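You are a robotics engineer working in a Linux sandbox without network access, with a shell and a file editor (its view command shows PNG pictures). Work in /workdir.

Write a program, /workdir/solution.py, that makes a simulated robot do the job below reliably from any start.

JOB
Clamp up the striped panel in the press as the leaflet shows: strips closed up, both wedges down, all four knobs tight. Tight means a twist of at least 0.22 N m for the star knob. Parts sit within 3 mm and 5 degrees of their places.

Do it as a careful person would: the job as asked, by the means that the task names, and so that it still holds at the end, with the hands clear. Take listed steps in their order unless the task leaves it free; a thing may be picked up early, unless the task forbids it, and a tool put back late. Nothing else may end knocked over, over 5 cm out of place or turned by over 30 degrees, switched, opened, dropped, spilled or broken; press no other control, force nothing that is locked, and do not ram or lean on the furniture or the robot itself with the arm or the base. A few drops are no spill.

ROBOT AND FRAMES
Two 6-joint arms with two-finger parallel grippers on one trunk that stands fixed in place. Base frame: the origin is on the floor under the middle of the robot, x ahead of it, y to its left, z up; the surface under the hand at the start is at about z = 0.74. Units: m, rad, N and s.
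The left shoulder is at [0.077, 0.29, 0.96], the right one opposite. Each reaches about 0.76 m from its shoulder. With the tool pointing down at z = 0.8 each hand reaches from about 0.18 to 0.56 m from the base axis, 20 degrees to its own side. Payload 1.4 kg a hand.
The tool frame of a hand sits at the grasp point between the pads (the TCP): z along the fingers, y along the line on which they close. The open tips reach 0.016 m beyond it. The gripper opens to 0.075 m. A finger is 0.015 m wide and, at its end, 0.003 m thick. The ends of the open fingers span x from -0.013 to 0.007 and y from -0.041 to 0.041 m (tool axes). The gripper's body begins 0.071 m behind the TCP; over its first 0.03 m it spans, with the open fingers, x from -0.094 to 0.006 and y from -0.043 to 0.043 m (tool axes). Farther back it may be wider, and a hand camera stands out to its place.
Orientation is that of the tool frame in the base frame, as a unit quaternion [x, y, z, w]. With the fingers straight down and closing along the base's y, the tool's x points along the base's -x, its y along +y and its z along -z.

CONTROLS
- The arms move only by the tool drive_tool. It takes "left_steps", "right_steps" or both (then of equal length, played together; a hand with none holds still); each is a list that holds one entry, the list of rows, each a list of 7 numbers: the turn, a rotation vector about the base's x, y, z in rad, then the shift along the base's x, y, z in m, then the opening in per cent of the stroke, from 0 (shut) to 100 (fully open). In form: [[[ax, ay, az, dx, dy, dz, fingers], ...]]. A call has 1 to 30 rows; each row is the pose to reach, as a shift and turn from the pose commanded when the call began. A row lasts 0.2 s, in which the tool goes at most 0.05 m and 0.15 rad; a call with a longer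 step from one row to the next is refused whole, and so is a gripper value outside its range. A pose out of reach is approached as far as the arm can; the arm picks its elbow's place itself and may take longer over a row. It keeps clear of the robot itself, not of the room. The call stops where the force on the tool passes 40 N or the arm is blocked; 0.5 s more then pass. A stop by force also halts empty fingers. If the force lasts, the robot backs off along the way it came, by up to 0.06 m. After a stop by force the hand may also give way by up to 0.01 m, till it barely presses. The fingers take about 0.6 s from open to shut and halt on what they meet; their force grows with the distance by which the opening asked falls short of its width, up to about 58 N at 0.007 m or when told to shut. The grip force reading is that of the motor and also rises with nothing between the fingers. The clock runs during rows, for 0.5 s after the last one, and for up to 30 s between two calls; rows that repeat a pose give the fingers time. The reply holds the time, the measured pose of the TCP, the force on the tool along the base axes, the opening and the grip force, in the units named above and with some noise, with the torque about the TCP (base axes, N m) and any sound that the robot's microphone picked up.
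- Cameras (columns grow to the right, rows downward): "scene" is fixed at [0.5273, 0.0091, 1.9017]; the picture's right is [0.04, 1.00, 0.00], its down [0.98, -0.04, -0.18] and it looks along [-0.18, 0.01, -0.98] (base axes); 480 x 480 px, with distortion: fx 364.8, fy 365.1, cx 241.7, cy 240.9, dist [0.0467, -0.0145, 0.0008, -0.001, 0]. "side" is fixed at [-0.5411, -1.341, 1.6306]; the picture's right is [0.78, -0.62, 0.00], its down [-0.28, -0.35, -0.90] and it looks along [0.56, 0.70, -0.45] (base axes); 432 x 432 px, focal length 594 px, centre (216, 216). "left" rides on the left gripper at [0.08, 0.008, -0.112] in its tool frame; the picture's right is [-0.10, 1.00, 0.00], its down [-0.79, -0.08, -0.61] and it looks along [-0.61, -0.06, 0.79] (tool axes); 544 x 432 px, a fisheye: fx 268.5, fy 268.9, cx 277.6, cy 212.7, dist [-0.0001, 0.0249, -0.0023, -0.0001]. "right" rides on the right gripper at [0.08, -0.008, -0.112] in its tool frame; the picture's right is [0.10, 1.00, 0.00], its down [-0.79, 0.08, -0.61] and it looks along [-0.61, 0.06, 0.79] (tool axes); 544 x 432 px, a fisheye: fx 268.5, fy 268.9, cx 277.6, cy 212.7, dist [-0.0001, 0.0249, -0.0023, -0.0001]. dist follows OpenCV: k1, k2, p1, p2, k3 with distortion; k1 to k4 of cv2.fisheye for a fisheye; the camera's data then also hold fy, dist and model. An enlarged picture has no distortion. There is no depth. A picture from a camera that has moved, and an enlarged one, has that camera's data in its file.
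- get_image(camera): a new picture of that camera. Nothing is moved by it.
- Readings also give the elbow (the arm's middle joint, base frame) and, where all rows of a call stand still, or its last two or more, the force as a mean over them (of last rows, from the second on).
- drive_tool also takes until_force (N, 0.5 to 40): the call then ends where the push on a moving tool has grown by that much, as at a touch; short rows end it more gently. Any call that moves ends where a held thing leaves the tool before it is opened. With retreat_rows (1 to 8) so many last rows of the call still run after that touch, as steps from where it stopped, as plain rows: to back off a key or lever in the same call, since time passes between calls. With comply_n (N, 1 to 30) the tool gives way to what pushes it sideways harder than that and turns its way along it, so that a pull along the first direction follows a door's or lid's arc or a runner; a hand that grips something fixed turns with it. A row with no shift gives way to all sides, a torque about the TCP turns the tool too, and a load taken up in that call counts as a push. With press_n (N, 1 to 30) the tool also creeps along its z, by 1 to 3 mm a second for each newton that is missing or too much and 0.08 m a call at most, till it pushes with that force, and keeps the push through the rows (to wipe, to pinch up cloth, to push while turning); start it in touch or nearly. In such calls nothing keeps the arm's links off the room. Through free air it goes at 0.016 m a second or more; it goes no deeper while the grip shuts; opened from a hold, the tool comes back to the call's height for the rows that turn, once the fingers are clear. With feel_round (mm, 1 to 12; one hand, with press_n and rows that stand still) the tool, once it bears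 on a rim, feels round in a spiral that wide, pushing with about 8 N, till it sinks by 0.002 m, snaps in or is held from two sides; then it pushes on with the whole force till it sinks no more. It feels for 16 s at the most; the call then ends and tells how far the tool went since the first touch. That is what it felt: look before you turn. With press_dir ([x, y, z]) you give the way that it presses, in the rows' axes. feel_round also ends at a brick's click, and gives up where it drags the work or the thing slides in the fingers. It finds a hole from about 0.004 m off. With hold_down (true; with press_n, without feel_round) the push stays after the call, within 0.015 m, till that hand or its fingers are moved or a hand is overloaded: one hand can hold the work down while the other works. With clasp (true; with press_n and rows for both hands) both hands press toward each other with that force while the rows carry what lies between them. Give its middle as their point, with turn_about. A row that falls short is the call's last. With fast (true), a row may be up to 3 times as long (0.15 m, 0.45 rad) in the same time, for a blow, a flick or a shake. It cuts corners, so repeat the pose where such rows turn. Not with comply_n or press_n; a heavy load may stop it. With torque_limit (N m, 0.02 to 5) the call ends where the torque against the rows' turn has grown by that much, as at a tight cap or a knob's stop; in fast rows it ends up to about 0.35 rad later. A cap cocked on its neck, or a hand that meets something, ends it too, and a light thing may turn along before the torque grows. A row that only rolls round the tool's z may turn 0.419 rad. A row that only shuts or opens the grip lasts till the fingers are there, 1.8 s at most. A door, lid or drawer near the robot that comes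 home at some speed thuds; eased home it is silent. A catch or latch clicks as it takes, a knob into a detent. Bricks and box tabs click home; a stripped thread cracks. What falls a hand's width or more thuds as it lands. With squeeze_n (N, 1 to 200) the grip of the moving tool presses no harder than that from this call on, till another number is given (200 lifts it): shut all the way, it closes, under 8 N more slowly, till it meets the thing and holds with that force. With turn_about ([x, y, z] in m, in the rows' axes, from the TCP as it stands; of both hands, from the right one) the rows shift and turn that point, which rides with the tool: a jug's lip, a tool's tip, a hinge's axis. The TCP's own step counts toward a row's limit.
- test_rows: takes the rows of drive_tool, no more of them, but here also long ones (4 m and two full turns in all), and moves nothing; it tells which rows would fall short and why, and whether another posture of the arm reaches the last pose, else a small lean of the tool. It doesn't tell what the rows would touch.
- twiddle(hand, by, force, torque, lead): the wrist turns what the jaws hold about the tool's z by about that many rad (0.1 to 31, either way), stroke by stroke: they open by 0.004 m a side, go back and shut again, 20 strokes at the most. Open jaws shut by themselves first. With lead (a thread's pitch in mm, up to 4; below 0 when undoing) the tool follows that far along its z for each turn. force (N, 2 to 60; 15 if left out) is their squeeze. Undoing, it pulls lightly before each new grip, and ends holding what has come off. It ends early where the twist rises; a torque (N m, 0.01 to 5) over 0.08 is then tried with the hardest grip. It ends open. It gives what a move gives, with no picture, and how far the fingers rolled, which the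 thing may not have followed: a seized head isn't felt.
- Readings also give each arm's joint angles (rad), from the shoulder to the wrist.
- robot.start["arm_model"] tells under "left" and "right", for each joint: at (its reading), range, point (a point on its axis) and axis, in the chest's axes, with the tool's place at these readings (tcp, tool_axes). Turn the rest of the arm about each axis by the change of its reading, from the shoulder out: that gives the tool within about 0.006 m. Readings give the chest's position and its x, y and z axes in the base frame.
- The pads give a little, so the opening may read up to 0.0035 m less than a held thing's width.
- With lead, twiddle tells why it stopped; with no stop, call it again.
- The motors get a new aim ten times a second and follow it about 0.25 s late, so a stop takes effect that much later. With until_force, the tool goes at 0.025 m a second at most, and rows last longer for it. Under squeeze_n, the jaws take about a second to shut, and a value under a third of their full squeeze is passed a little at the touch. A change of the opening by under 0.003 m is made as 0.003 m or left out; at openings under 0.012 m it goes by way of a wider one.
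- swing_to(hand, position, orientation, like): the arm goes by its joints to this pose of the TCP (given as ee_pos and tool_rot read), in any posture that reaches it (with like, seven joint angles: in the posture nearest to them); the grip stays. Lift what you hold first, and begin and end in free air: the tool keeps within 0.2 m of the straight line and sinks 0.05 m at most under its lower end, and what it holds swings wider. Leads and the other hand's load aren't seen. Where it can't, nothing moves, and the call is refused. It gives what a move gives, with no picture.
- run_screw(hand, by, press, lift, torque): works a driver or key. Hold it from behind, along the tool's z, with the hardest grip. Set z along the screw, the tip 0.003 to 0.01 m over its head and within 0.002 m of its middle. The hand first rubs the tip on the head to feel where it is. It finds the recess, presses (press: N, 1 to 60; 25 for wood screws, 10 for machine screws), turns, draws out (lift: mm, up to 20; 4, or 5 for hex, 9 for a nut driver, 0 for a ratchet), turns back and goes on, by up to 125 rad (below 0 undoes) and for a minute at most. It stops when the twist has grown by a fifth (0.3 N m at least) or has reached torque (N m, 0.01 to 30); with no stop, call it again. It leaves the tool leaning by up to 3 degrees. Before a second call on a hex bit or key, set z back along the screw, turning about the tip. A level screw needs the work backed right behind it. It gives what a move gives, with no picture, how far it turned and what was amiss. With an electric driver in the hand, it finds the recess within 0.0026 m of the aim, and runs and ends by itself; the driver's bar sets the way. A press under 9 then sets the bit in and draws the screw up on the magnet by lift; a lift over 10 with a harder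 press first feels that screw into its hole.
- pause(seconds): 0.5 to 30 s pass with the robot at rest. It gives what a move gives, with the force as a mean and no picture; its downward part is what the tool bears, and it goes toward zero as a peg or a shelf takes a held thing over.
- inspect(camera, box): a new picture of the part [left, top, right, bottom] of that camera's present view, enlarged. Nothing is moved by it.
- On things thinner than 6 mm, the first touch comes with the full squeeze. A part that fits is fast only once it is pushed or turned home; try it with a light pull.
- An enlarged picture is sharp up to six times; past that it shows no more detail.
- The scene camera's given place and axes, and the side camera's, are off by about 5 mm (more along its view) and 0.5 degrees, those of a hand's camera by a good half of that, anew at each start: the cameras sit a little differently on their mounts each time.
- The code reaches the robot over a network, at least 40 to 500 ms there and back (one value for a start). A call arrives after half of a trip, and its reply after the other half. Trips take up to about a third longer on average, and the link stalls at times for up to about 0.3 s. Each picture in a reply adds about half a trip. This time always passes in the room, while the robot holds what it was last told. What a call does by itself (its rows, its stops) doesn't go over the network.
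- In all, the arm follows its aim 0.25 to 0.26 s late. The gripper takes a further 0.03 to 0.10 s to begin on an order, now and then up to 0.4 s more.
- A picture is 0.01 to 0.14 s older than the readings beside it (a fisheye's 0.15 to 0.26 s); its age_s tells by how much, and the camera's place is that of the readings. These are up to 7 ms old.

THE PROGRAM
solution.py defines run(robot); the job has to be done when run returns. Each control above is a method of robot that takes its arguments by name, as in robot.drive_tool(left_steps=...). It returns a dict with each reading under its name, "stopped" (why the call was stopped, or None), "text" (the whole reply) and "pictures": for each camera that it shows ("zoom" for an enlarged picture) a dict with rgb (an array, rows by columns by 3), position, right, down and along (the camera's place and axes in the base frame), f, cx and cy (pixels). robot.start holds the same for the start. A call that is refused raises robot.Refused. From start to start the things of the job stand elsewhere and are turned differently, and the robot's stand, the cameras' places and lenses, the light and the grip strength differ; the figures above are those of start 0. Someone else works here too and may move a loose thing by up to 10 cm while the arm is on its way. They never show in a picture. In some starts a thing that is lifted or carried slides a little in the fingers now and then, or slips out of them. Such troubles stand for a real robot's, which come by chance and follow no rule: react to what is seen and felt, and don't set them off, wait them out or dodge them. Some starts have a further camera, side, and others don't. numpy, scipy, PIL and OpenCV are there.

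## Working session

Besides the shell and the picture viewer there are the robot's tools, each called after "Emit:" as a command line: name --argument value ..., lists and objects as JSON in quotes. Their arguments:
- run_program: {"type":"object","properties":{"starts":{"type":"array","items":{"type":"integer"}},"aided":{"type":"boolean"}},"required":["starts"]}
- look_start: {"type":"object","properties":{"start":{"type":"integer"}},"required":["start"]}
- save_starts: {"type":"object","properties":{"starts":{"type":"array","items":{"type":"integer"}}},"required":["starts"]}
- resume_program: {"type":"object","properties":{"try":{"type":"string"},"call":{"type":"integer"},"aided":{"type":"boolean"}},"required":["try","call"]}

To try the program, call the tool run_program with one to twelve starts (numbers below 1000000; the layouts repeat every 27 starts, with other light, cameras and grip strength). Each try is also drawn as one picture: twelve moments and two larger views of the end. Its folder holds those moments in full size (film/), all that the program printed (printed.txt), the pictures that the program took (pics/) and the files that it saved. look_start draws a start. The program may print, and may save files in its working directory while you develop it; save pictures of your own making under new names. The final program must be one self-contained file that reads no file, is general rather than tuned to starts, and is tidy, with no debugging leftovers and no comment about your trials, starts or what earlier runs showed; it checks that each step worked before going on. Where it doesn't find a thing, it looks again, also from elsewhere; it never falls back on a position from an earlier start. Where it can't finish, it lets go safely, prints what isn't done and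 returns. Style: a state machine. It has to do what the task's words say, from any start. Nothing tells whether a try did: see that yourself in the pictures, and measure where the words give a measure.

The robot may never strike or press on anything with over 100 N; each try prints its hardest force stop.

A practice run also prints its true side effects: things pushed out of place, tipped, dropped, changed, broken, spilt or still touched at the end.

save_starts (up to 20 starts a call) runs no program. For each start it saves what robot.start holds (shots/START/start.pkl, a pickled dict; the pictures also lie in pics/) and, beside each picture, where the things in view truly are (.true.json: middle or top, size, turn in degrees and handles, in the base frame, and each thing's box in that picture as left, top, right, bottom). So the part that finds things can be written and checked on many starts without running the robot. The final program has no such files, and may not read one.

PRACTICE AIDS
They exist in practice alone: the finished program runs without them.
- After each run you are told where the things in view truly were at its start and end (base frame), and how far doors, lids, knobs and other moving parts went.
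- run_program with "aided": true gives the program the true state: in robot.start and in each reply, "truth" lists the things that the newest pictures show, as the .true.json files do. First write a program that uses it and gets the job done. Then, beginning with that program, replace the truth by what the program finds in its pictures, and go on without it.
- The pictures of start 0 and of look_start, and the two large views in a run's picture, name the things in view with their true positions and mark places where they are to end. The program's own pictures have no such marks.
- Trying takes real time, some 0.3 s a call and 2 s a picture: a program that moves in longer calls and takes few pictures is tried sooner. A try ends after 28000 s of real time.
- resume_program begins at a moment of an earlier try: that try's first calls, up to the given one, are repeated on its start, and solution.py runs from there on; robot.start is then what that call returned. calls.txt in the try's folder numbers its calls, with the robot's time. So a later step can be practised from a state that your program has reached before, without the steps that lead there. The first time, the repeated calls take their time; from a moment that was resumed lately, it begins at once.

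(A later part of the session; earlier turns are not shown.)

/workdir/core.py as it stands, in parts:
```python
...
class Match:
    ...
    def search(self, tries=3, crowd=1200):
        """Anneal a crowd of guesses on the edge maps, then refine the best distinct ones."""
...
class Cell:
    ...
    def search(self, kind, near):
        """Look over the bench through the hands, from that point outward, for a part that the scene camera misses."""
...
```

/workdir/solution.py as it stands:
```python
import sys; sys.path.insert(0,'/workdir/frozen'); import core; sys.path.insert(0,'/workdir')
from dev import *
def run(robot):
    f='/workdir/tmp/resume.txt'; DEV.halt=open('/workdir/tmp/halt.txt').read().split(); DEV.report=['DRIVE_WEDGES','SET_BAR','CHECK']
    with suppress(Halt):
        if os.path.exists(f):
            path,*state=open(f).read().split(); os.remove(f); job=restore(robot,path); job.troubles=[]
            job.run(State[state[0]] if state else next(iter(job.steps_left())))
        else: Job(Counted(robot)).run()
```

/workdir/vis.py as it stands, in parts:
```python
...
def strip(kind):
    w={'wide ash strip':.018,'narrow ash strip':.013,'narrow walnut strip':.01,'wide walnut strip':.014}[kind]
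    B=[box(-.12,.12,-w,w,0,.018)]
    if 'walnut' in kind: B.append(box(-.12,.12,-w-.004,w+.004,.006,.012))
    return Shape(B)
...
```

Emit:
run_program --starts '[456,457,458,459,460,461,462,463,464,465,466,467]' --aided true

```text
start 456: the program ran to its end; ended at 2802 s after 1336 calls; force stops 0; side effects: none; picture: runs/079_start456/film.png
truly, at the start (base frame, m): wide ash strip middle [0.475, 0.296, 0.749], turned 0.0 degrees; narrow walnut strip middle [0.633, 0.43, 0.749], turned -125.0 degrees; narrow ash strip middle [0.489, -0.21, 0.749], turned 0.0 degrees; wide walnut strip middle [0.475, -0.271, 0.749], turned -1.0 degrees; narrow ash strip middle [0.482, 0.235, 0.749], turned 0.0 degrees; narrow walnut strip middle [0.324, -0.068, 0.749], turned 84.0 degrees; wide ash strip middle [0.475, 0.419, 0.749], turned -180.0 degrees; press wedge middle [0.549, -0.443, 0.763], turned 34.0 degrees; oak clamping bar middle [0.485, -0.336, 0.75], turned -90.0 degrees; press wedge middle [0.664, -0.431, 0.763], turned -96.0 degrees; oak clamping bar middle [0.485, -0.394, 0.75], turned -90.0 degrees; star knob middle [0.478, -0.552, 0.751], turned 81.0 degrees; star knob middle [0.367, -0.524, 0.751], turned -117.0 degrees; star knob middle [0.318, -0.253, 0.751], turned -17.0 degrees; star knob middle [0.681, -0.272, 0.751], turned -89.0 degrees; model divider middle [0.395, -0.623, 0.8], turned -90.0 degrees
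truly, at the end (base frame, m): wide ash strip middle [0.605, -0.02, 0.781], turned -90.0 degrees; narrow walnut strip middle [0.477, -0.02, 0.781], turned 90.0 degrees; narrow ash strip middle [0.554, -0.019, 0.781], turned 90.0 degrees; wide walnut strip middle [0.527, -0.02, 0.781], turned 90.0 degrees; narrow ash strip middle [0.5, -0.019, 0.781], turned -90.0 degrees; narrow walnut strip middle [0.577, -0.019, 0.781], turned 90.0 degrees; wide ash strip middle [0.449, -0.019, 0.781], turned 90.0 degrees; press wedge middle [0.417, 0.08, 0.785], turned -90.0 degrees; oak clamping bar middle [0.516, 0.036, 0.8], turned -90.0 degrees; press wedge middle [0.417, -0.119, 0.785], turned -90.0 degrees; oak clamping bar middle [0.515, -0.074, 0.8], turned -90.0 degrees; star knob middle [0.394, 0.035, 0.821], turned 73.0 degrees; star knob middle [0.394, -0.075, 0.821], turned -121.0 degrees; star knob middle [0.636, 0.035, 0.821], turned -77.0 degrees; star knob middle [0.636, -0.075, 0.821], turned -163.0 degrees; model divider middle [0.395, -0.623, 0.8], turned -90.0 degrees
recovering: the knob is not where it was expected
done: strips closed up, wedges down, knobs tight at 0.60, 0.59, 0.66, 0.58 N m

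start 457: the program ran to its end; ended at 2372 s after 1336 calls; force stops 0; side effects: none; picture: runs/079_start457/film.png
truly, at the start (base frame, m): wide ash strip middle [0.481, 0.286, 0.749], turned -1.0 degrees; narrow walnut strip middle [0.629, 0.336, 0.749], turned 1.0 degrees; narrow ash strip middle [0.503, -0.202, 0.749], turned -3.0 degrees; wide walnut strip middle [0.531, -0.27, 0.749], turned 4.0 degrees; narrow ash strip middle [0.473, 0.229, 0.749], turned 3.0 degrees; narrow walnut strip middle [0.473, 0.164, 0.749], turned 2.0 degrees; wide ash strip middle [0.418, 0.43, 0.749], turned 176.0 degrees; press wedge middle [0.59, -0.459, 0.763], turned -13.0 degrees; oak clamping bar middle [0.463, -0.333, 0.75], turned -89.0 degrees; press wedge middle [0.754, -0.339, 0.763], turned -149.0 degrees; oak clamping bar middle [0.619, -0.54, 0.75], turned 100.0 degrees; star knob middle [0.323, -0.267, 0.751], turned 57.0 degrees; star knob middle [0.348, -0.436, 0.751], turned 35.0 degrees; star knob middle [0.457, -0.453, 0.751], turned 140.0 degrees; star knob middle [0.662, -0.44, 0.751], turned 99.0 degrees; model divider middle [0.395, -0.623, 0.8], turned -90.0 degrees
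truly, at the end (base frame, m): wide ash strip middle [0.605, -0.019, 0.781], turned -90.0 degrees; narrow walnut strip middle [0.477, -0.02, 0.781], turned -90.0 degrees; narrow ash strip middle [0.554, -0.019, 0.781], turned 90.0 degrees; wide walnut strip middle [0.527, -0.02, 0.781], turned 90.0 degrees; narrow ash strip middle [0.5, -0.021, 0.781], turned -90.0 degrees; narrow walnut strip middle [0.577, -0.02, 0.781], turned -90.0 degrees; wide ash strip middle [0.449, -0.02, 0.781], turned 90.0 degrees; press wedge middle [0.417, -0.119, 0.785], turned -90.0 degrees; oak clamping bar middle [0.516, -0.075, 0.8], turned -90.0 degrees; press wedge middle [0.417, 0.079, 0.785], turned -90.0 degrees; oak clamping bar middle [0.514, 0.035, 0.8], turned 90.0 degrees; star knob middle [0.636, 0.035, 0.821], turned -3.0 degrees; star knob middle [0.394, -0.075, 0.821], turned 24.0 degrees; star knob middle [0.394, 0.035, 0.821], turned 118.0 degrees; star knob middle [0.636, -0.075, 0.821], turned 34.0 degrees; model divider middle [0.395, -0.623, 0.8], turned -90.0 degrees
recovering: a bar has been moved
done: strips closed up, wedges down, knobs tight at 0.41, 0.44, 0.41, 0.57 N m

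start 458: the program ran to its end; ended at 2354 s after 1341 calls; force stops 0; side effects: none; picture: runs/079_start458/film.png
truly, at the start (base frame, m): wide ash strip middle [0.503, 0.347, 0.749], turned -1.0 degrees; narrow walnut strip middle [0.421, 0.406, 0.749], turned -176.0 degrees; narrow ash strip middle [0.47, -0.154, 0.749], turned 0.0 degrees; wide walnut strip middle [0.47, -0.226, 0.749], turned -3.0 degrees; narrow ash strip middle [0.497, 0.24, 0.749], turned 7.0 degrees; narrow walnut strip middle [0.329, 0.227, 0.749], turned -91.0 degrees; wide ash strip middle [0.498, 0.493, 0.749], turned 180.0 degrees; press wedge middle [0.66, -0.317, 0.763], turned 121.0 degrees; oak clamping bar middle [0.478, -0.291, 0.75], turned -94.0 degrees; press wedge middle [0.695, -0.075, 0.763], turned 95.0 degrees; oak clamping bar middle [0.485, -0.344, 0.75], turned -90.0 degrees; star knob middle [0.576, -0.403, 0.751], turned 105.0 degrees; star knob middle [0.64, -0.458, 0.751], turned -60.0 degrees; star knob middle [0.654, -0.253, 0.751], turned -25.0 degrees; star knob middle [0.358, -0.419, 0.751], turned 116.0 degrees; model divider middle [0.395, -0.573, 0.8], turned -90.0 degrees
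truly, at the end (base frame, m): wide ash strip middle [0.605, 0.03, 0.781], turned -90.0 degrees; narrow walnut strip middle [0.477, 0.03, 0.781], turned 90.0 degrees; narrow ash strip middle [0.5, 0.03, 0.781], turned 90.0 degrees; wide walnut strip middle [0.527, 0.029, 0.781], turned 90.0 degrees; narrow ash strip middle [0.554, 0.029, 0.781], turned -90.0 degrees; narrow walnut strip middle [0.577, 0.03, 0.781], turned -90.0 degrees; wide ash strip middle [0.449, 0.03, 0.781], turned 90.0 degrees; press wedge middle [0.417, -0.069, 0.784], turned -90.0 degrees; oak clamping bar middle [0.516, -0.025, 0.8], turned -90.0 degrees; press wedge middle [0.417, 0.129, 0.785], turned -90.0 degrees; oak clamping bar middle [0.515, 0.085, 0.8], turned -90.0 degrees; star knob middle [0.394, -0.025, 0.821], turned 167.0 degrees; star knob middle [0.394, 0.085, 0.821], turned -2.0 degrees; star knob middle [0.636, -0.025, 0.821], turned -74.0 degrees; star knob middle [0.636, 0.085, 0.821], turned 112.0 degrees; model divider middle [0.395, -0.573, 0.8], turned -90.0 degrees
recovering: the wide ash is not seen in the fingers
recovering: the right arm stopped: stopped in row 1 (left hand): the held thing left the tool; the commanded pose is now the measured one
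done: strips closed up, wedges down, knobs tight at 0.76, 0.62, 0.95, 0.93 N m

start 459: the program ran to its end; ended at 2596 s after 1243 calls; force stops 0; side effects: none; picture: runs/079_start459/film.png
truly, at the start (base frame, m): wide ash strip middle [0.506, 0.343, 0.749], turned 11.0 degrees; narrow walnut strip middle [0.342, 0.349, 0.749], turned -162.0 degrees; narrow ash strip middle [0.47, -0.206, 0.749], turned -1.0 degrees; wide walnut strip middle [0.393, -0.263, 0.749], turned 3.0 degrees; narrow ash strip middle [0.452, 0.236, 0.749], turned -10.0 degrees; narrow walnut strip middle [0.419, 0.16, 0.749], turned 3.0 degrees; wide ash strip middle [0.425, 0.44, 0.749], turned 179.0 degrees; press wedge middle [0.621, -0.441, 0.763], turned -93.0 degrees; oak clamping bar middle [0.467, -0.337, 0.75], turned -96.0 degrees; press wedge middle [0.311, -0.138, 0.763], turned 19.0 degrees; oak clamping bar middle [0.435, -0.394, 0.75], turned -90.0 degrees; star knob middle [0.442, -0.487, 0.751], turned -8.0 degrees; star knob middle [0.629, -0.222, 0.751], turned -93.0 degrees; star knob middle [0.327, -0.513, 0.751], turned -93.0 degrees; star knob middle [0.286, -0.456, 0.751], turned 7.0 degrees; model divider middle [0.345, -0.623, 0.8], turned -90.0 degrees
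truly, at the end (base frame, m): wide ash strip middle [0.555, -0.019, 0.781], turned -90.0 degrees; narrow walnut strip middle [0.427, -0.02, 0.781], turned 90.0 degrees; narrow ash strip middle [0.504, -0.019, 0.781], turned 90.0 degrees; wide walnut strip middle [0.477, -0.021, 0.781], turned 90.0 degrees; narrow ash strip middle [0.45, -0.02, 0.781], turned -90.0 degrees; narrow walnut strip middle [0.527, -0.019, 0.781], turned -90.0 degrees; wide ash strip middle [0.399, -0.02, 0.781], turned 90.0 degrees; press wedge middle [0.367, -0.119, 0.783], turned -90.0 degrees; oak clamping bar middle [0.465, 0.034, 0.8], turned -90.0 degrees; press wedge middle [0.367, 0.078, 0.786], turned -90.0 degrees; oak clamping bar middle [0.466, -0.075, 0.8], turned -90.0 degrees; star knob middle [0.586, 0.035, 0.821], turned -61.0 degrees; star knob middle [0.344, 0.035, 0.821], turned -120.0 degrees; star knob middle [0.586, -0.075, 0.821], turned -161.0 degrees; star knob middle [0.344, -0.075, 0.821], turned 75.0 degrees; model divider middle [0.345, -0.623, 0.8], turned -90.0 degrees
done: strips closed up, wedges down, knobs tight at 0.77, 0.38, 1.13, 0.42 N m

start 460: the program ran to its end; ended at 2556 s after 1292 calls; force stops 0; side effects: none; picture: runs/079_start460/film.png
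truly, at the start (base frame, m): wide ash strip middle [0.425, 0.296, 0.749], turned 0.0 degrees; narrow walnut strip middle [0.519, 0.476, 0.749], turned -21.0 degrees; narrow ash strip middle [0.439, -0.21, 0.749], turned 0.0 degrees; wide walnut strip middle [0.425, -0.271, 0.749], turned -1.0 degrees; narrow ash strip middle [0.432, 0.235, 0.749], turned 0.0 degrees; narrow walnut strip middle [0.536, 0.139, 0.749], turned -1.0 degrees; wide ash strip middle [0.425, 0.419, 0.749], turned -180.0 degrees; press wedge middle [0.462, -0.444, 0.763], turned 127.0 degrees; oak clamping bar middle [0.435, -0.336, 0.75], turned -90.0 degrees; press wedge middle [0.604, -0.327, 0.763], turned -109.0 degrees; oak clamping bar middle [0.435, -0.394, 0.75], turned -90.0 degrees; star knob middle [0.283, -0.495, 0.751], turned 73.0 degrees; star knob middle [0.458, -0.523, 0.751], turned -1.0 degrees; star knob middle [0.567, -0.481, 0.751], turned 94.0 degrees; star knob middle [0.375, -0.463, 0.751], turned -10.0 degrees; model divider middle [0.345, -0.623, 0.8], turned -90.0 degrees
truly, at the end (base frame, m): wide ash strip middle [0.555, -0.02, 0.781], turned -90.0 degrees; narrow walnut strip middle [0.527, -0.019, 0.781], turned -90.0 degrees; narrow ash strip middle [0.504, -0.02, 0.781], turned 90.0 degrees; wide walnut strip middle [0.477, -0.02, 0.781], turned 90.0 degrees; narrow ash strip middle [0.45, -0.02, 0.781], turned -90.0 degrees; narrow walnut strip middle [0.427, -0.019, 0.781], turned -90.0 degrees; wide ash strip middle [0.399, -0.021, 0.781], turned 90.0 degrees; press wedge middle [0.367, 0.08, 0.785], turned -90.0 degrees; oak clamping bar middle [0.465, 0.035, 0.8], turned -90.0 degrees; press wedge middle [0.367, -0.12, 0.784], turned -90.0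 degrees; oak clamping bar middle [0.466, -0.075, 0.8], turned -90.0 degrees; star knob middle [0.344, -0.075, 0.821], turned 138.0 degrees; star knob middle [0.586, 0.035, 0.821], turned 3.0 degrees; star knob middle [0.586, -0.075, 0.821], turned 49.0 degrees; star knob middle [0.344, 0.035, 0.821], turned -35.0 degrees; model divider middle [0.345, -0.623, 0.8], turned -90.0 degrees
recovering: the wedge is not where it was expected
done: strips closed up, wedges down, knobs tight at 0.40, 0.49, 0.76, 0.56 N m

start 461: the program ran to its end; ended at 2275 s after 1211 calls; force stops 0; side effects: none; picture: runs/079_start461/film.png
truly, at the start (base frame, m): wide ash strip middle [0.427, 0.334, 0.749], turned -7.0 degrees; narrow walnut strip middle [0.217, 0.394, 0.749], turned 92.0 degrees; narrow ash strip middle [0.351, -0.216, 0.749], turned 5.0 degrees; wide walnut strip middle [0.46, -0.285, 0.749], turned 1.0 degrees; narrow ash strip middle [0.378, 0.246, 0.749], turned -4.0 degrees; narrow walnut strip middle [0.475, 0.172, 0.749], turned -6.0 degrees; wide ash strip middle [0.468, 0.44, 0.749], turned 178.0 degrees; press wedge middle [0.556, -0.213, 0.763], turned 5.0 degrees; oak clamping bar middle [0.357, -0.341, 0.75], turned -93.0 degrees; press wedge middle [0.613, -0.387, 0.763], turned -123.0 degrees; oak clamping bar middle [0.385, -0.394, 0.75], turned -90.0 degrees; star knob middle [0.402, -0.547, 0.751], turned -29.0 degrees; star knob middle [0.367, -0.466, 0.751], turned 111.0 degrees; star knob middle [0.265, -0.526, 0.751], turned -79.0 degrees; star knob middle [0.607, -0.455, 0.751], turned 117.0 degrees; model divider middle [0.295, -0.623, 0.8], turned -90.0 degrees
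truly, at the end (base frame, m): wide ash strip middle [0.504, -0.02, 0.781], turned -90.0 degrees; narrow walnut strip middle [0.377, -0.02, 0.781], turned -90.0 degrees; narrow ash strip middle [0.453, -0.02, 0.781], turned 90.0 degrees; wide walnut strip middle [0.426, -0.02, 0.781], turned 90.0 degrees; narrow ash strip middle [0.4, -0.02, 0.781], turned -90.0 degrees; narrow walnut strip middle [0.476, -0.02, 0.781], turned -90.0 degrees; wide ash strip middle [0.349, -0.021, 0.781], turned 90.0 degrees; press wedge middle [0.317, -0.119, 0.785], turned -90.0 degrees; oak clamping bar middle [0.416, 0.036, 0.8], turned -90.0 degrees; press wedge middle [0.317, 0.08, 0.786], turned -90.0 degrees; oak clamping bar middle [0.416, -0.075, 0.8], turned -90.0 degrees; star knob middle [0.294, -0.075, 0.821], turned -133.0 degrees; star knob middle [0.536, -0.075, 0.821], turned 155.0 degrees; star knob middle [0.536, 0.035, 0.821], turned 8.0 degrees; star knob middle [0.294, 0.035, 0.821], turned 99.0 degrees; model divider middle [0.295, -0.623, 0.8], turned -90.0 degrees
done: strips closed up, wedges down, knobs tight at 0.78, 0.70, 0.71, 0.73 N m

start 462: the program ran to its end; ended at 2644 s after 1329 calls; force stops 0; side effects: none; picture: runs/079_start462/film.png
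truly, at the start (base frame, m): wide ash strip middle [0.475, 0.296, 0.749], turned 0.0 degrees; narrow walnut strip middle [0.465, 0.482, 0.749], turned 175.0 degrees; narrow ash strip middle [0.489, -0.21, 0.749], turned 0.0 degrees; wide walnut strip middle [0.475, -0.271, 0.749], turned -1.0 degrees; narrow ash strip middle [0.482, 0.235, 0.749], turned 0.0 degrees; narrow walnut strip middle [0.45, 0.16, 0.749], turned -1.0 degrees; wide ash strip middle [0.475, 0.419, 0.749], turned -180.0 degrees; press wedge middle [0.706, -0.332, 0.763], turned 164.0 degrees; oak clamping bar middle [0.485, -0.336, 0.75], turned -90.0 degrees; press wedge middle [0.635, -0.465, 0.763], turned -31.0 degrees; oak clamping bar middle [0.485, -0.394, 0.75], turned -90.0 degrees; star knob middle [0.314, -0.353, 0.751], turned 82.0 degrees; star knob middle [0.422, -0.491, 0.751], turned -149.0 degrees; star knob middle [0.334, -0.455, 0.751], turned -92.0 degrees; star knob middle [0.692, -0.403, 0.751], turned -127.0 degrees
truly, at the end (base frame, m): wide ash strip middle [0.605, -0.02, 0.781], turned -90.0 degrees; narrow walnut strip middle [0.477, -0.02, 0.781], turned 90.0 degrees; narrow ash strip middle [0.554, -0.019, 0.781], turned 90.0 degrees; wide walnut strip middle [0.527, -0.02, 0.781], turned 90.0 degrees; narrow ash strip middle [0.5, -0.019, 0.781], turned -90.0 degrees; narrow walnut strip middle [0.577, -0.019, 0.781], turned -90.0 degrees; wide ash strip middle [0.449, -0.021, 0.781], turned 90.0 degrees; press wedge middle [0.417, 0.08, 0.785], turned -90.0 degrees; oak clamping bar middle [0.516, 0.035, 0.8], turned -90.0 degrees; press wedge middle [0.417, -0.119, 0.785], turned -90.0 degrees; oak clamping bar middle [0.516, -0.075, 0.8], turned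 -90.0 degrees; star knob middle [0.394, 0.035, 0.821], turned 58.0 degrees; star knob middle [0.636, -0.075, 0.821], turned -138.0 degrees; star knob middle [0.394, -0.075, 0.821], turned -32.0 degrees; star knob middle [0.636, 0.035, 0.821], turned -134.0 degrees; model divider middle [0.395, -0.623, 0.8], turned -90.0 degrees
done: strips closed up, wedges down, knobs tight at 0.78, 0.81, 0.75, 0.77 N m

start 463: the program ran to its end; ended at 2247 s after 1222 calls; force stops 0; side effects: none; picture: runs/079_start463/film.png
truly, at the start (base frame, m): wide ash strip middle [0.372, 0.379, 0.749], turned -17.0 degrees; narrow walnut strip middle [0.649, 0.431, 0.749], turned 172.0 degrees; narrow ash strip middle [0.439, -0.158, 0.749], turned 7.0 degrees; wide walnut strip middle [0.444, -0.229, 0.749], turned 3.0 degrees; narrow ash strip middle [0.402, 0.234, 0.749], turned 1.0 degrees; narrow walnut strip middle [0.287, 0.04, 0.749], turned 86.0 degrees; wide ash strip middle [0.53, 0.478, 0.749], turned -175.0 degrees; press wedge middle [0.694, -0.266, 0.763], turned -178.0 degrees; oak clamping bar middle [0.393, -0.299, 0.75], turned -91.0 degrees; press wedge middle [0.363, -0.462, 0.763], turned -2.0 degrees; oak clamping bar middle [0.442, -0.349, 0.75], turned -90.0 degrees; star knob middle [0.326, -0.407, 0.751], turned -108.0 degrees; star knob middle [0.683, -0.33, 0.751], turned 79.0 degrees; star knob middle [0.524, -0.428, 0.751], turned -29.0 degrees; star knob middle [0.273, -0.187, 0.751], turned -5.0 degrees; model divider middle [0.345, -0.573, 0.8], turned -90.0 degrees
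truly, at the end (base frame, m): wide ash strip middle [0.555, 0.03, 0.781], turned -90.0 degrees; narrow walnut strip middle [0.427, 0.03, 0.781], turned 90.0 degrees; narrow ash strip middle [0.45, 0.03, 0.781], turned 90.0 degrees; wide walnut strip middle [0.477, 0.029, 0.781], turned 90.0 degrees; narrow ash strip middle [0.504, 0.029, 0.781], turned -90.0 degrees; narrow walnut strip middle [0.527, 0.03, 0.781], turned 90.0 degrees; wide ash strip middle [0.399, 0.03, 0.781], turned 90.0 degrees; press wedge middle [0.367, 0.13, 0.786], turned -90.0 degrees; oak clamping bar middle [0.465, 0.086, 0.8], turned -90.0 degrees; press wedge middle [0.367, -0.07, 0.785], turned -90.0 degrees; oak clamping bar middle [0.466, -0.024, 0.8], turned -90.0 degrees; star knob middle [0.344, -0.025, 0.821], turned -60.0 degrees; star knob middle [0.344, 0.085, 0.821], turned 84.0 degrees; star knob middle [0.586, -0.025, 0.821], turned -48.0 degrees; star knob middle [0.586, 0.085, 0.821], turned -57.0 degrees; model divider middle [0.345, -0.573, 0.8], turned -90.0 degrees
recovering: the knob is not where it was expected
done: strips closed up, wedges down, knobs tight at 0.43, 0.70, 0.72, 0.73 N m

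start 464: the program ran to its end; ended at 2107 s after 1191 calls; force stops 0; side effects: none; picture: runs/079_start464/film.png
truly, at the start (base frame, m): wide ash strip middle [0.42, 0.236, 0.749], turned -1.0 degrees; narrow walnut strip middle [0.445, 0.296, 0.749], turned -176.0 degrees; narrow ash strip middle [0.432, -0.259, 0.749], turned 5.0 degrees; wide walnut strip middle [0.42, -0.328, 0.749], turned -2.0 degrees; narrow ash strip middle [0.432, 0.185, 0.749], turned 0.0 degrees; narrow walnut strip middle [0.386, 0.131, 0.749], turned 5.0 degrees; wide ash strip middle [0.399, 0.391, 0.749], turned 177.0 degrees; press wedge middle [0.599, -0.292, 0.763], turned -133.0 degrees; oak clamping bar middle [0.491, -0.383, 0.75], turned -90.0 degrees; press wedge middle [0.782, -0.308, 0.763], turned 73.0 degrees; oak clamping bar middle [0.422, -0.49, 0.75], turned -79.0 degrees; star knob middle [0.253, -0.235, 0.751], turned -101.0 degrees; star knob middle [0.284, -0.411, 0.751], turned -119.0 degrees; star knob middle [0.368, -0.579, 0.751], turned 47.0 degrees; star knob middle [0.536, -0.577, 0.751], turned -14.0 degrees; model divider middle [0.345, -0.673, 0.8], turned -90.0 degrees
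truly, at the end (base frame, m): wide ash strip middle [0.555, -0.07, 0.781], turned -90.0 degrees; narrow walnut strip middle [0.427, -0.07, 0.781], turned 90.0 degrees; narrow ash strip middle [0.504, -0.069, 0.781], turned 90.0 degrees; wide walnut strip middle [0.477, -0.069, 0.781], turned 90.0 degrees; narrow ash strip middle [0.45, -0.069, 0.781], turned -90.0 degrees; narrow walnut strip middle [0.527, -0.07, 0.781], turned 90.0 degrees; wide ash strip middle [0.399, -0.071, 0.781], turned 90.0 degrees; press wedge middle [0.367, -0.169, 0.785], turned -90.0 degrees; oak clamping bar middle [0.465, -0.125, 0.8], turned -90.0 degrees; press wedge middle [0.367, 0.029, 0.783], turned -90.0 degrees; oak clamping bar middle [0.466, -0.014, 0.8], turned -90.0 degrees; star knob middle [0.344, -0.015, 0.821], turned -149.0 degrees; star knob middle [0.344, -0.125, 0.821], turned -141.0 degrees; star knob middle [0.586, -0.015, 0.821], turned 75.0 degrees; star knob middle [0.586, -0.125, 0.821], turned -71.0 degrees; model divider middle [0.345, -0.673, 0.8], turned -90.0 degrees
recovering: the right arm stopped: stopped in row 5 (right hand): the held thing left the tool; the commanded pose is now the measured one
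done: strips closed up, wedges down, knobs tight at 0.61, 0.49, 0.72, 0.72 N m

start 465: the program ran to its end; ended at 2418 s after 1358 calls; force stops 0; side effects: none; picture: runs/079_start465/film.png
truly, at the start (base frame, m): wide ash strip middle [0.467, 0.287, 0.749], turned -1.0 degrees; narrow walnut strip middle [0.599, 0.356, 0.749], turned 6.0 degrees; narrow ash strip middle [0.477, -0.2, 0.749], turned 1.0 degrees; wide walnut strip middle [0.327, -0.046, 0.749], turned 85.0 degrees; narrow ash strip middle [0.492, 0.229, 0.749], turned 1.0 degrees; narrow walnut strip middle [0.481, 0.179, 0.749], turned 1.0 degrees; wide ash strip middle [0.427, 0.429, 0.749], turned -175.0 degrees; press wedge middle [0.553, -0.264, 0.763], turned -12.0 degrees; oak clamping bar middle [0.462, -0.318, 0.75], turned -90.0 degrees; press wedge middle [0.639, -0.312, 0.763], turned 88.0 degrees; oak clamping bar middle [0.465, -0.376, 0.75], turned -93.0 degrees; star knob middle [0.393, -0.443, 0.751], turned 98.0 degrees; star knob middle [0.461, -0.541, 0.751], turned -35.0 degrees; star knob middle [0.452, -0.454, 0.751], turned 175.0 degrees; star knob middle [0.595, -0.473, 0.751], turned 18.0 degrees; model divider middle [0.395, -0.623, 0.8], turned -90.0 degrees
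truly, at the end (base frame, m): wide ash strip middle [0.605, -0.019, 0.781], turned -90.0 degrees; narrow walnut strip middle [0.477, -0.02, 0.781], turned -90.0 degrees; narrow ash strip middle [0.554, -0.02, 0.781], turned 90.0 degrees; wide walnut strip middle [0.527, -0.02, 0.781], turned 90.0 degrees; narrow ash strip middle [0.5, -0.02, 0.781], turned -90.0 degrees; narrow walnut strip middle [0.577, -0.019, 0.781], turned -90.0 degrees; wide ash strip middle [0.449, -0.021, 0.781], turned 90.0 degrees; press wedge middle [0.417, -0.12, 0.784], turned -90.0 degrees; oak clamping bar middle [0.516, -0.075, 0.8], turned -90.0 degrees; press wedge middle [0.417, 0.08, 0.784], turned -90.0 degrees; oak clamping bar middle [0.515, 0.036, 0.8], turned -90.0 degrees; star knob middle [0.394, -0.075, 0.821], turned 141.0 degrees; star knob middle [0.636, -0.075, 0.821], turned -70.0 degrees; star knob middle [0.394, 0.035, 0.821], turned 100.0 degrees; star knob middle [0.636, 0.035, 0.821], turned -6.0 degrees; model divider middle [0.395, -0.623, 0.8], turned -90.0 degrees
recovering: a narrow ash has been moved
done: strips closed up, wedges down, knobs tight at 0.54, 0.56, 0.48, 0.60 N m

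start 466: the program ran to its end; ended at 2403 s after 1215 calls; force stops 0; side effects: none; picture: runs/079_start466/film.png
truly, at the start (base frame, m): wide ash strip middle [0.371, 0.293, 0.749], turned 0.0 degrees; narrow walnut strip middle [0.466, 0.354, 0.749], turned 166.0 degrees; narrow ash strip middle [0.393, -0.245, 0.749], turned -8.0 degrees; wide walnut strip middle [0.255, -0.412, 0.749], turned -92.0 degrees; narrow ash strip middle [0.382, 0.235, 0.749], turned 0.0 degrees; narrow walnut strip middle [0.347, 0.168, 0.749], turned 11.0 degrees; wide ash strip middle [0.381, 0.433, 0.749], turned 179.0 degrees; press wedge middle [0.488, -0.377, 0.763], turned -51.0 degrees; oak clamping bar middle [0.566, -0.542, 0.75], turned -97.0 degrees; press wedge middle [0.637, -0.318, 0.763], turned 79.0 degrees; oak clamping bar middle [0.557, -0.346, 0.75], turned 0.0 degrees; star knob middle [0.338, -0.495, 0.751], turned -116.0 degrees; star knob middle [0.694, -0.333, 0.751], turned -52.0 degrees; star knob middle [0.34, -0.353, 0.751], turned -85.0 degrees; star knob middle [0.424, -0.315, 0.751], turned 8.0 degrees; model divider middle [0.295, -0.623, 0.8], turned -90.0 degrees
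truly, at the end (base frame, m): wide ash strip middle [0.505, -0.02, 0.781], turned -90.0 degrees; narrow walnut strip middle [0.477, -0.02, 0.781], turned 90.0 degrees; narrow ash strip middle [0.4, -0.02, 0.781], turned 90.0 degrees; wide walnut strip middle [0.427, -0.02, 0.781], turned 90.0 degrees; narrow ash strip middle [0.454, -0.02, 0.781], turned -90.0 degrees; narrow walnut strip middle [0.377, -0.019, 0.781], turned -90.0 degrees; wide ash strip middle [0.349, -0.021, 0.781], turned 90.0 degrees; press wedge middle [0.317, -0.119, 0.784], turned -90.0 degrees; oak clamping bar middle [0.415, 0.035, 0.8], turned -90.0 degrees; press wedge middle [0.317, 0.08, 0.784], turned -90.0 degrees; oak clamping bar middle [0.414, -0.075, 0.8], turned 90.0 degrees; star knob middle [0.536, -0.075, 0.821], turned 120.0 degrees; star knob middle [0.294, 0.035, 0.821], turned -37.0 degrees; star knob middle [0.536, 0.035, 0.821], turned 139.0 degrees; star knob middle [0.294, -0.075, 0.821], turned 6.0 degrees; model divider middle [0.295, -0.623, 0.8], turned -90.0 degrees
recovering: the wedge is not where it was expected
done: strips closed up, wedges down, knobs tight at 0.61, 0.59, 0.86, 0.71 N m

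start 467: the program ran to its end; ended at 2170 s after 1247 calls; force stops 0; side effects: none; picture: runs/079_start467/film.png
truly, at the start (base frame, m): wide ash strip middle [0.387, 0.3, 0.749], turned 5.0 degrees; narrow walnut strip middle [0.389, 0.373, 0.749], turned -4.0 degrees; narrow ash strip middle [0.429, -0.205, 0.749], turned -3.0 degrees; wide walnut strip middle [0.437, -0.277, 0.749], turned 5.0 degrees; narrow ash strip middle [0.415, 0.223, 0.749], turned 2.0 degrees; narrow walnut strip middle [0.607, 0.26, 0.749], turned -83.0 degrees; wide ash strip middle [0.415, 0.435, 0.749], turned 178.0 degrees; press wedge middle [0.605, -0.432, 0.763], turned 128.0 degrees; oak clamping bar middle [0.4, -0.345, 0.75], turned -87.0 degrees; press wedge middle [0.445, -0.543, 0.763], turned 30.0 degrees; oak clamping bar middle [0.419, -0.409, 0.75], turned -87.0 degrees; star knob middle [0.42, -0.479, 0.751], turned 72.0 degrees; star knob middle [0.328, -0.545, 0.751], turned -15.0 degrees; star knob middle [0.623, -0.245, 0.751], turned -80.0 degrees; star knob middle [0.623, -0.316, 0.751], turned 174.0 degrees; model divider middle [0.345, -0.623, 0.8], turned -90.0 degrees
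truly, at the end (base frame, m): wide ash strip middle [0.555, -0.019, 0.781], turned -90.0 degrees; narrow walnut strip middle [0.527, -0.019, 0.781], turned -90.0 degrees; narrow ash strip middle [0.504, -0.019, 0.781], turned 90.0 degrees; wide walnut strip middle [0.477, -0.02, 0.781], turned 90.0 degrees; narrow ash strip middle [0.45, -0.02, 0.781], turned -90.0 degrees; narrow walnut strip middle [0.427, -0.02, 0.781], turned -90.0 degrees; wide ash strip middle [0.399, -0.02, 0.781], turned 90.0 degrees; press wedge middle [0.367, 0.08, 0.784], turned -90.0 degrees; oak clamping bar middle [0.466, -0.074, 0.8], turned -90.0 degrees; press wedge middle [0.367, -0.12, 0.784], turned -90.0 degrees; oak clamping bar middle [0.466, 0.035, 0.8], turned -90.0 degrees; star knob middle [0.344, -0.075, 0.821], turned 134.0 degrees; star knob middle [0.344, 0.035, 0.821], turned 154.0 degrees; star knob middle [0.586, 0.035, 0.821], turned -173.0 degrees; star knob middle [0.586, -0.075, 0.821], turned 98.0 degrees; model divider middle [0.345, -0.623, 0.8], turned -90.0 degrees
done: strips closed up, wedges down, knobs tight at 0.52, 0.79, 0.96, 0.67 N m
```

```bash
cd /workdir; for d in runs/079_start*; do echo -n "${d#runs/079_start}: "; grep -E "^TRUTH|  tap |wedge stands|^SITS wedge|^STATE CHECK" $d/notes.txt | python3 -c "
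import sys,re
o=[];last=None;chk=False
for l in sys.stdin:
    if l.startswith('TRUTH'):
        w=' '.join(b for a,b in sorted(re.findall(r'we\[-?\d+,(-?\d+),(\d+)\]',l),key=lambda e:int(e[0])))
        if w!=last: o.append('T['+w+']'); last=w
    elif 'tap' in l:
        m=re.search(r'tap (\S+) -> (\S+) \[\s*(\S+)\s+(\S+)',l); o.append(('|' + ('L' if float(m.group(4).strip(']'))>0 else 'R') if float(m.group(1))==-1 else '')+'%.1f'%float(m.group(2)))
    elif 'CHECK' in l: chk=True
    elif 'SITS' in l and chk: o.append('S'+l.split(',')[2])
print(' '.join(o))"; done
```

```text
456: T[59 56] |R11.7 10.3 7.6 5.3 6.3 3.6 |L7.4 7.1 6.3 2.8 |R2.9 0.6 |L1.5 1.5 0.1 T[46 46] T[45 45] S -0.4 S -0.6
457: T[56 59] |R6.7 7.7 5.1 6.1 2.5 |L11.4 10.0 8.6 8.1 6.6 2.6 |L3.9 2.2 1.4 -0.5 T[46 46] T[45 45] S -0.7 S -0.4
458: T[60 63] |R14.0 13.8 9.3 7.9 7.8 5.8 5.3 5.9 3.6 |L12.1 11.6 10.1 8.5 8.1 4.3 |L2.1 4.0 1.5 2.3 -0.4 T[45 46] T[44 45] S -1.0 S -1.2
459: T[52 58] |R4.2 |L8.9 8.3 7.9 6.5 3.3 |R3.0 2.7 2.9 2.8 2.4 2.9 2.8 1.6 -0.2 |L0.3 T[44 46] T[43 46] S -0.1 S -2.2
460: T[55 56] |R7.0 7.0 4.3 |L8.8 8.8 6.2 6.2 3.7 |R1.6 1.5 1.3 -0.3 |L3.6 3.1 1.9 2.1 -0.7 T[45 46] T[44 45] S -1.1 S -0.9
461: T[60 61] |R11.2 10.4 8.6 6.9 6.1 2.5 |L11.7 10.4 9.9 8.3 4.7 |L3.3 4.3 1.1 0.6 T[46 47] T[45 46] S 0.2 S -0.2
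462: T[55 51] |R7.6 7.1 4.0 |R2.4 2.2 1.4 0.4 |L2.9 2.6 2.8 2.6 1.2 -0.1 T[46 46] T[45 45] S -0.0 S -0.4
463: T[55 59] |R6.8 3.9 |L12.4 12.0 7.6 8.8 7.3 4.8 |R2.1 0.5 |L3.4 0.1 T[46 46] T[45 46] S -0.3 S -0.2
464: T[60 45] |R10.7 10.6 10.6 9.4 5.0 |R3.6 3.5 1.9 0.2 T[46 43] T[45 43] S 0.0 S -3.0
465: T[57 52] |R9.4 8.0 7.7 7.4 1.9 |R-0.6 |L1.2 1.1 1.2 1.2 2.9 1.2 1.2 1.1 1.0 0.5 T[45 45] T[44 44] S -1.9 S -1.6
466: T[60 57] |R11.1 9.8 8.6 6.7 7.3 3.0 |L8.2 7.1 5.5 3.5 |R1.4 -0.3 |L1.7 1.5 1.2 1.2 -1.0 T[45 45] T[44 44] S -1.6 S -1.3
467: T[61 50] |R12.4 10.1 9.6 8.0 7.7 5.4 5.6 1.5 |R-0.8 |L1.7 3.3 1.4 -1.2 T[44 45] T[44 44] S -1.9 S -1.3
```

```bash
cd /workdir; grep -E "^strip 6|wedge (miss|in|low|stands)|^TRUTH" runs/079_start464/notes.txt | head -24 | cut -c1-170; echo; for s in 459 462 467; do grep -E "wedge (in|low|stands)" runs/079_start$s/notes.txt | cut -c1-170; echo; done
```

```text
strip 6 short 7.1017 slack [8.03 7.43] [4.51 3.82 4.06 3.61 3.91 5.21]
strip 6 short 2.8488 slack [4.73 2.38] [3.44 2.98 3.04 2.94 2.85 3.32]
strip 6 short 2.5115 slack [4.31 1.9 ] [2.73 2.41 2.56 2.52 2.46 2.78]
strip 6 short 2.7481 slack [4.07 2.28] [3.16 2.35 2.63 2.5  2.35 2.86]
strip 6 short 3.6359 slack [3.44 2.23] [3.58 2.28 2.71 2.44 2.37 2.76]
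strip 6 short 2.8351 slack [4.14 1.7 ] [2.97 2.49 2.83 2.62 2.64 2.75]
  wedge miss [-1.67  0.4  -0.  ] [ 1.43 -4.33  6.28 -2.27] SLACK [3.45 1.79]
  wedge miss [ 0.54 -1.69 -0.  ] [ 0.92 -3.46 -0.87  1.33] SLACK [3.4  2.05]
  wedge miss [ 0.4   0.29 -0.  ] [ 1.95  2.26 -1.67  1.63] SLACK [3.39 1.91]
  wedge in [-100.39  -98.66   41.55] SLACK [3.49 1.77]
  wedge low [ 0.99  1.54 -0.66] SLACK [3.49 1.77]
  wedge stands 15.6212 SLACK [3.21 1.8 ]
  wedge stands 13.918 SLACK [2.78 1.68]
  wedge miss [0.47 0.41 0.  ] [-1.08 -4.79 -1.06 -1.14] SLACK [3.18 1.29]
  wedge in [-101.53  100.92   41.11] SLACK [3.37 1.28]
  wedge low [ 0.56  0.88 -0.94] SLACK [3.37 1.28]
  wedge stands -0.4028 SLACK [3.41 1.  ]
  wedge stands -1.0277 SLACK [3.23 0.71]
TRUTH  st[89,0,41] st[61,0,41] st[38,1,41] st[11,1,41] st[-16,0,41] st[-39,0,41] st[-67,0,41] we[-98,100,45] we[-100,-100,60]
TRUTH  st[90,0,41] st[62,0,41] st[39,1,41] st[12,1,41] st[-15,1,41] st[-38,0,41] st[-66,-1,41] we[-98,-99,46] we[-98,99,43]
TRUTH  ba[0,-55,60] st[90,0,41] st[62,0,41] st[39,1,41] st[12,1,41] st[-15,1,41] st[-38,0,41] st[-66,-1,41] we[-98,-99,46] we[-98,99,43]
TRUTH  ba[1,56,60] ba[0,-55,60] kn[121,55,81] kn[121,-55,81] kn[-121,55,81] kn[-121,-55,81] st[90,0,41] st[62,0,41] st[39,1,41] st[12,1,41] st[-15,1,41] st[-38,0,41] st[-

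  wedge in [-101.28 -100.44   38.63] SLACK [2.1  4.07]
  wedge low [-0.76 -0.26  0.94] SLACK [2.1  4.07]
  wedge stands 5.9593 SLACK [1.81 4.11]
  wedge in [-100.47   99.64   42.51] SLACK [2.27 3.31]
  wedge low [ 0.73 -0.59  0.69] SLACK [2.27 3.31]
  wedge stands 12.6739 SLACK [2.3  3.24]
  wedge stands 11.6808 SLACK [2.12 3.04]

  wedge in [-100.89  -99.41   39.4 ] SLACK [2.63 2.46]
  wedge low [0.39 0.74 0.26] SLACK [2.63 2.46]
  wedge stands 9.5701 SLACK [2.48 2.27]
  wedge in [-101.98  100.4    37.59] SLACK [3.07 2.07]
  wedge low [-0.43 -0.01 -0.76] SLACK [3.07 2.07]
  wedge stands 4.1899 SLACK [2.94 1.67]

  wedge in [-101.41 -100.37   44.28] SLACK [3.26 2.27]
  wedge in [-100.91 -100.27   40.86] SLACK [3.24 2.32]
  wedge low [ 0.22 -0.07  0.25] SLACK [3.24 2.32]
  wedge stands 14.6485 SLACK [3.21 2.22]
  wedge in [-100.44   98.21   38.6 ] SLACK [3.74 1.84]
  wedge low [ 0.62 -0.48  1.43] SLACK [3.74 1.84]
  wedge stands 3.7361 SLACK [3.74 1.57]
```

```bash
cd /workdir; cat final.sh; ./final.sh; cp solution.py tmp/final_v12.py; wc solution.py; grep -n -E "#D|note\(|DEV|open\(|truth" solution.py | head; sed -n 1,22p solution.py
```

```text
#!/bin/bash
cd /workdir; python mkfinal.py && cp final.py solution.py
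used once: ['__call__', '__matmul__']
attrs never read set() | leftovers [] | lines 2366 | longest 155
  2366  15309 124949 solution.py
"""Clamp up the striped panel in the press.

The scene camera finds the press and the loose parts. The hands' cameras then match the parts' edges to
measure each part before it is taken, in the fingers, and at its place; the same matches teach each arm
where its readings are wrong. A state machine (Job) lays and closes up the strips, sets and taps down the
wedges, lays the bars, and starts, runs down and tightens the knobs. After any trouble it puts down what
it holds, surveys the bench again and goes on with the first step that is not yet done.
"""

from contextlib import suppress
from enum import Enum, auto
from itertools import islice, product

import cv2
import numpy as np
from scipy.spatial import ConvexHull
from scipy.spatial.transform import Rotation

cv2.setNumThreads(1)

# ---------------------------------------------------------------- geometry
```

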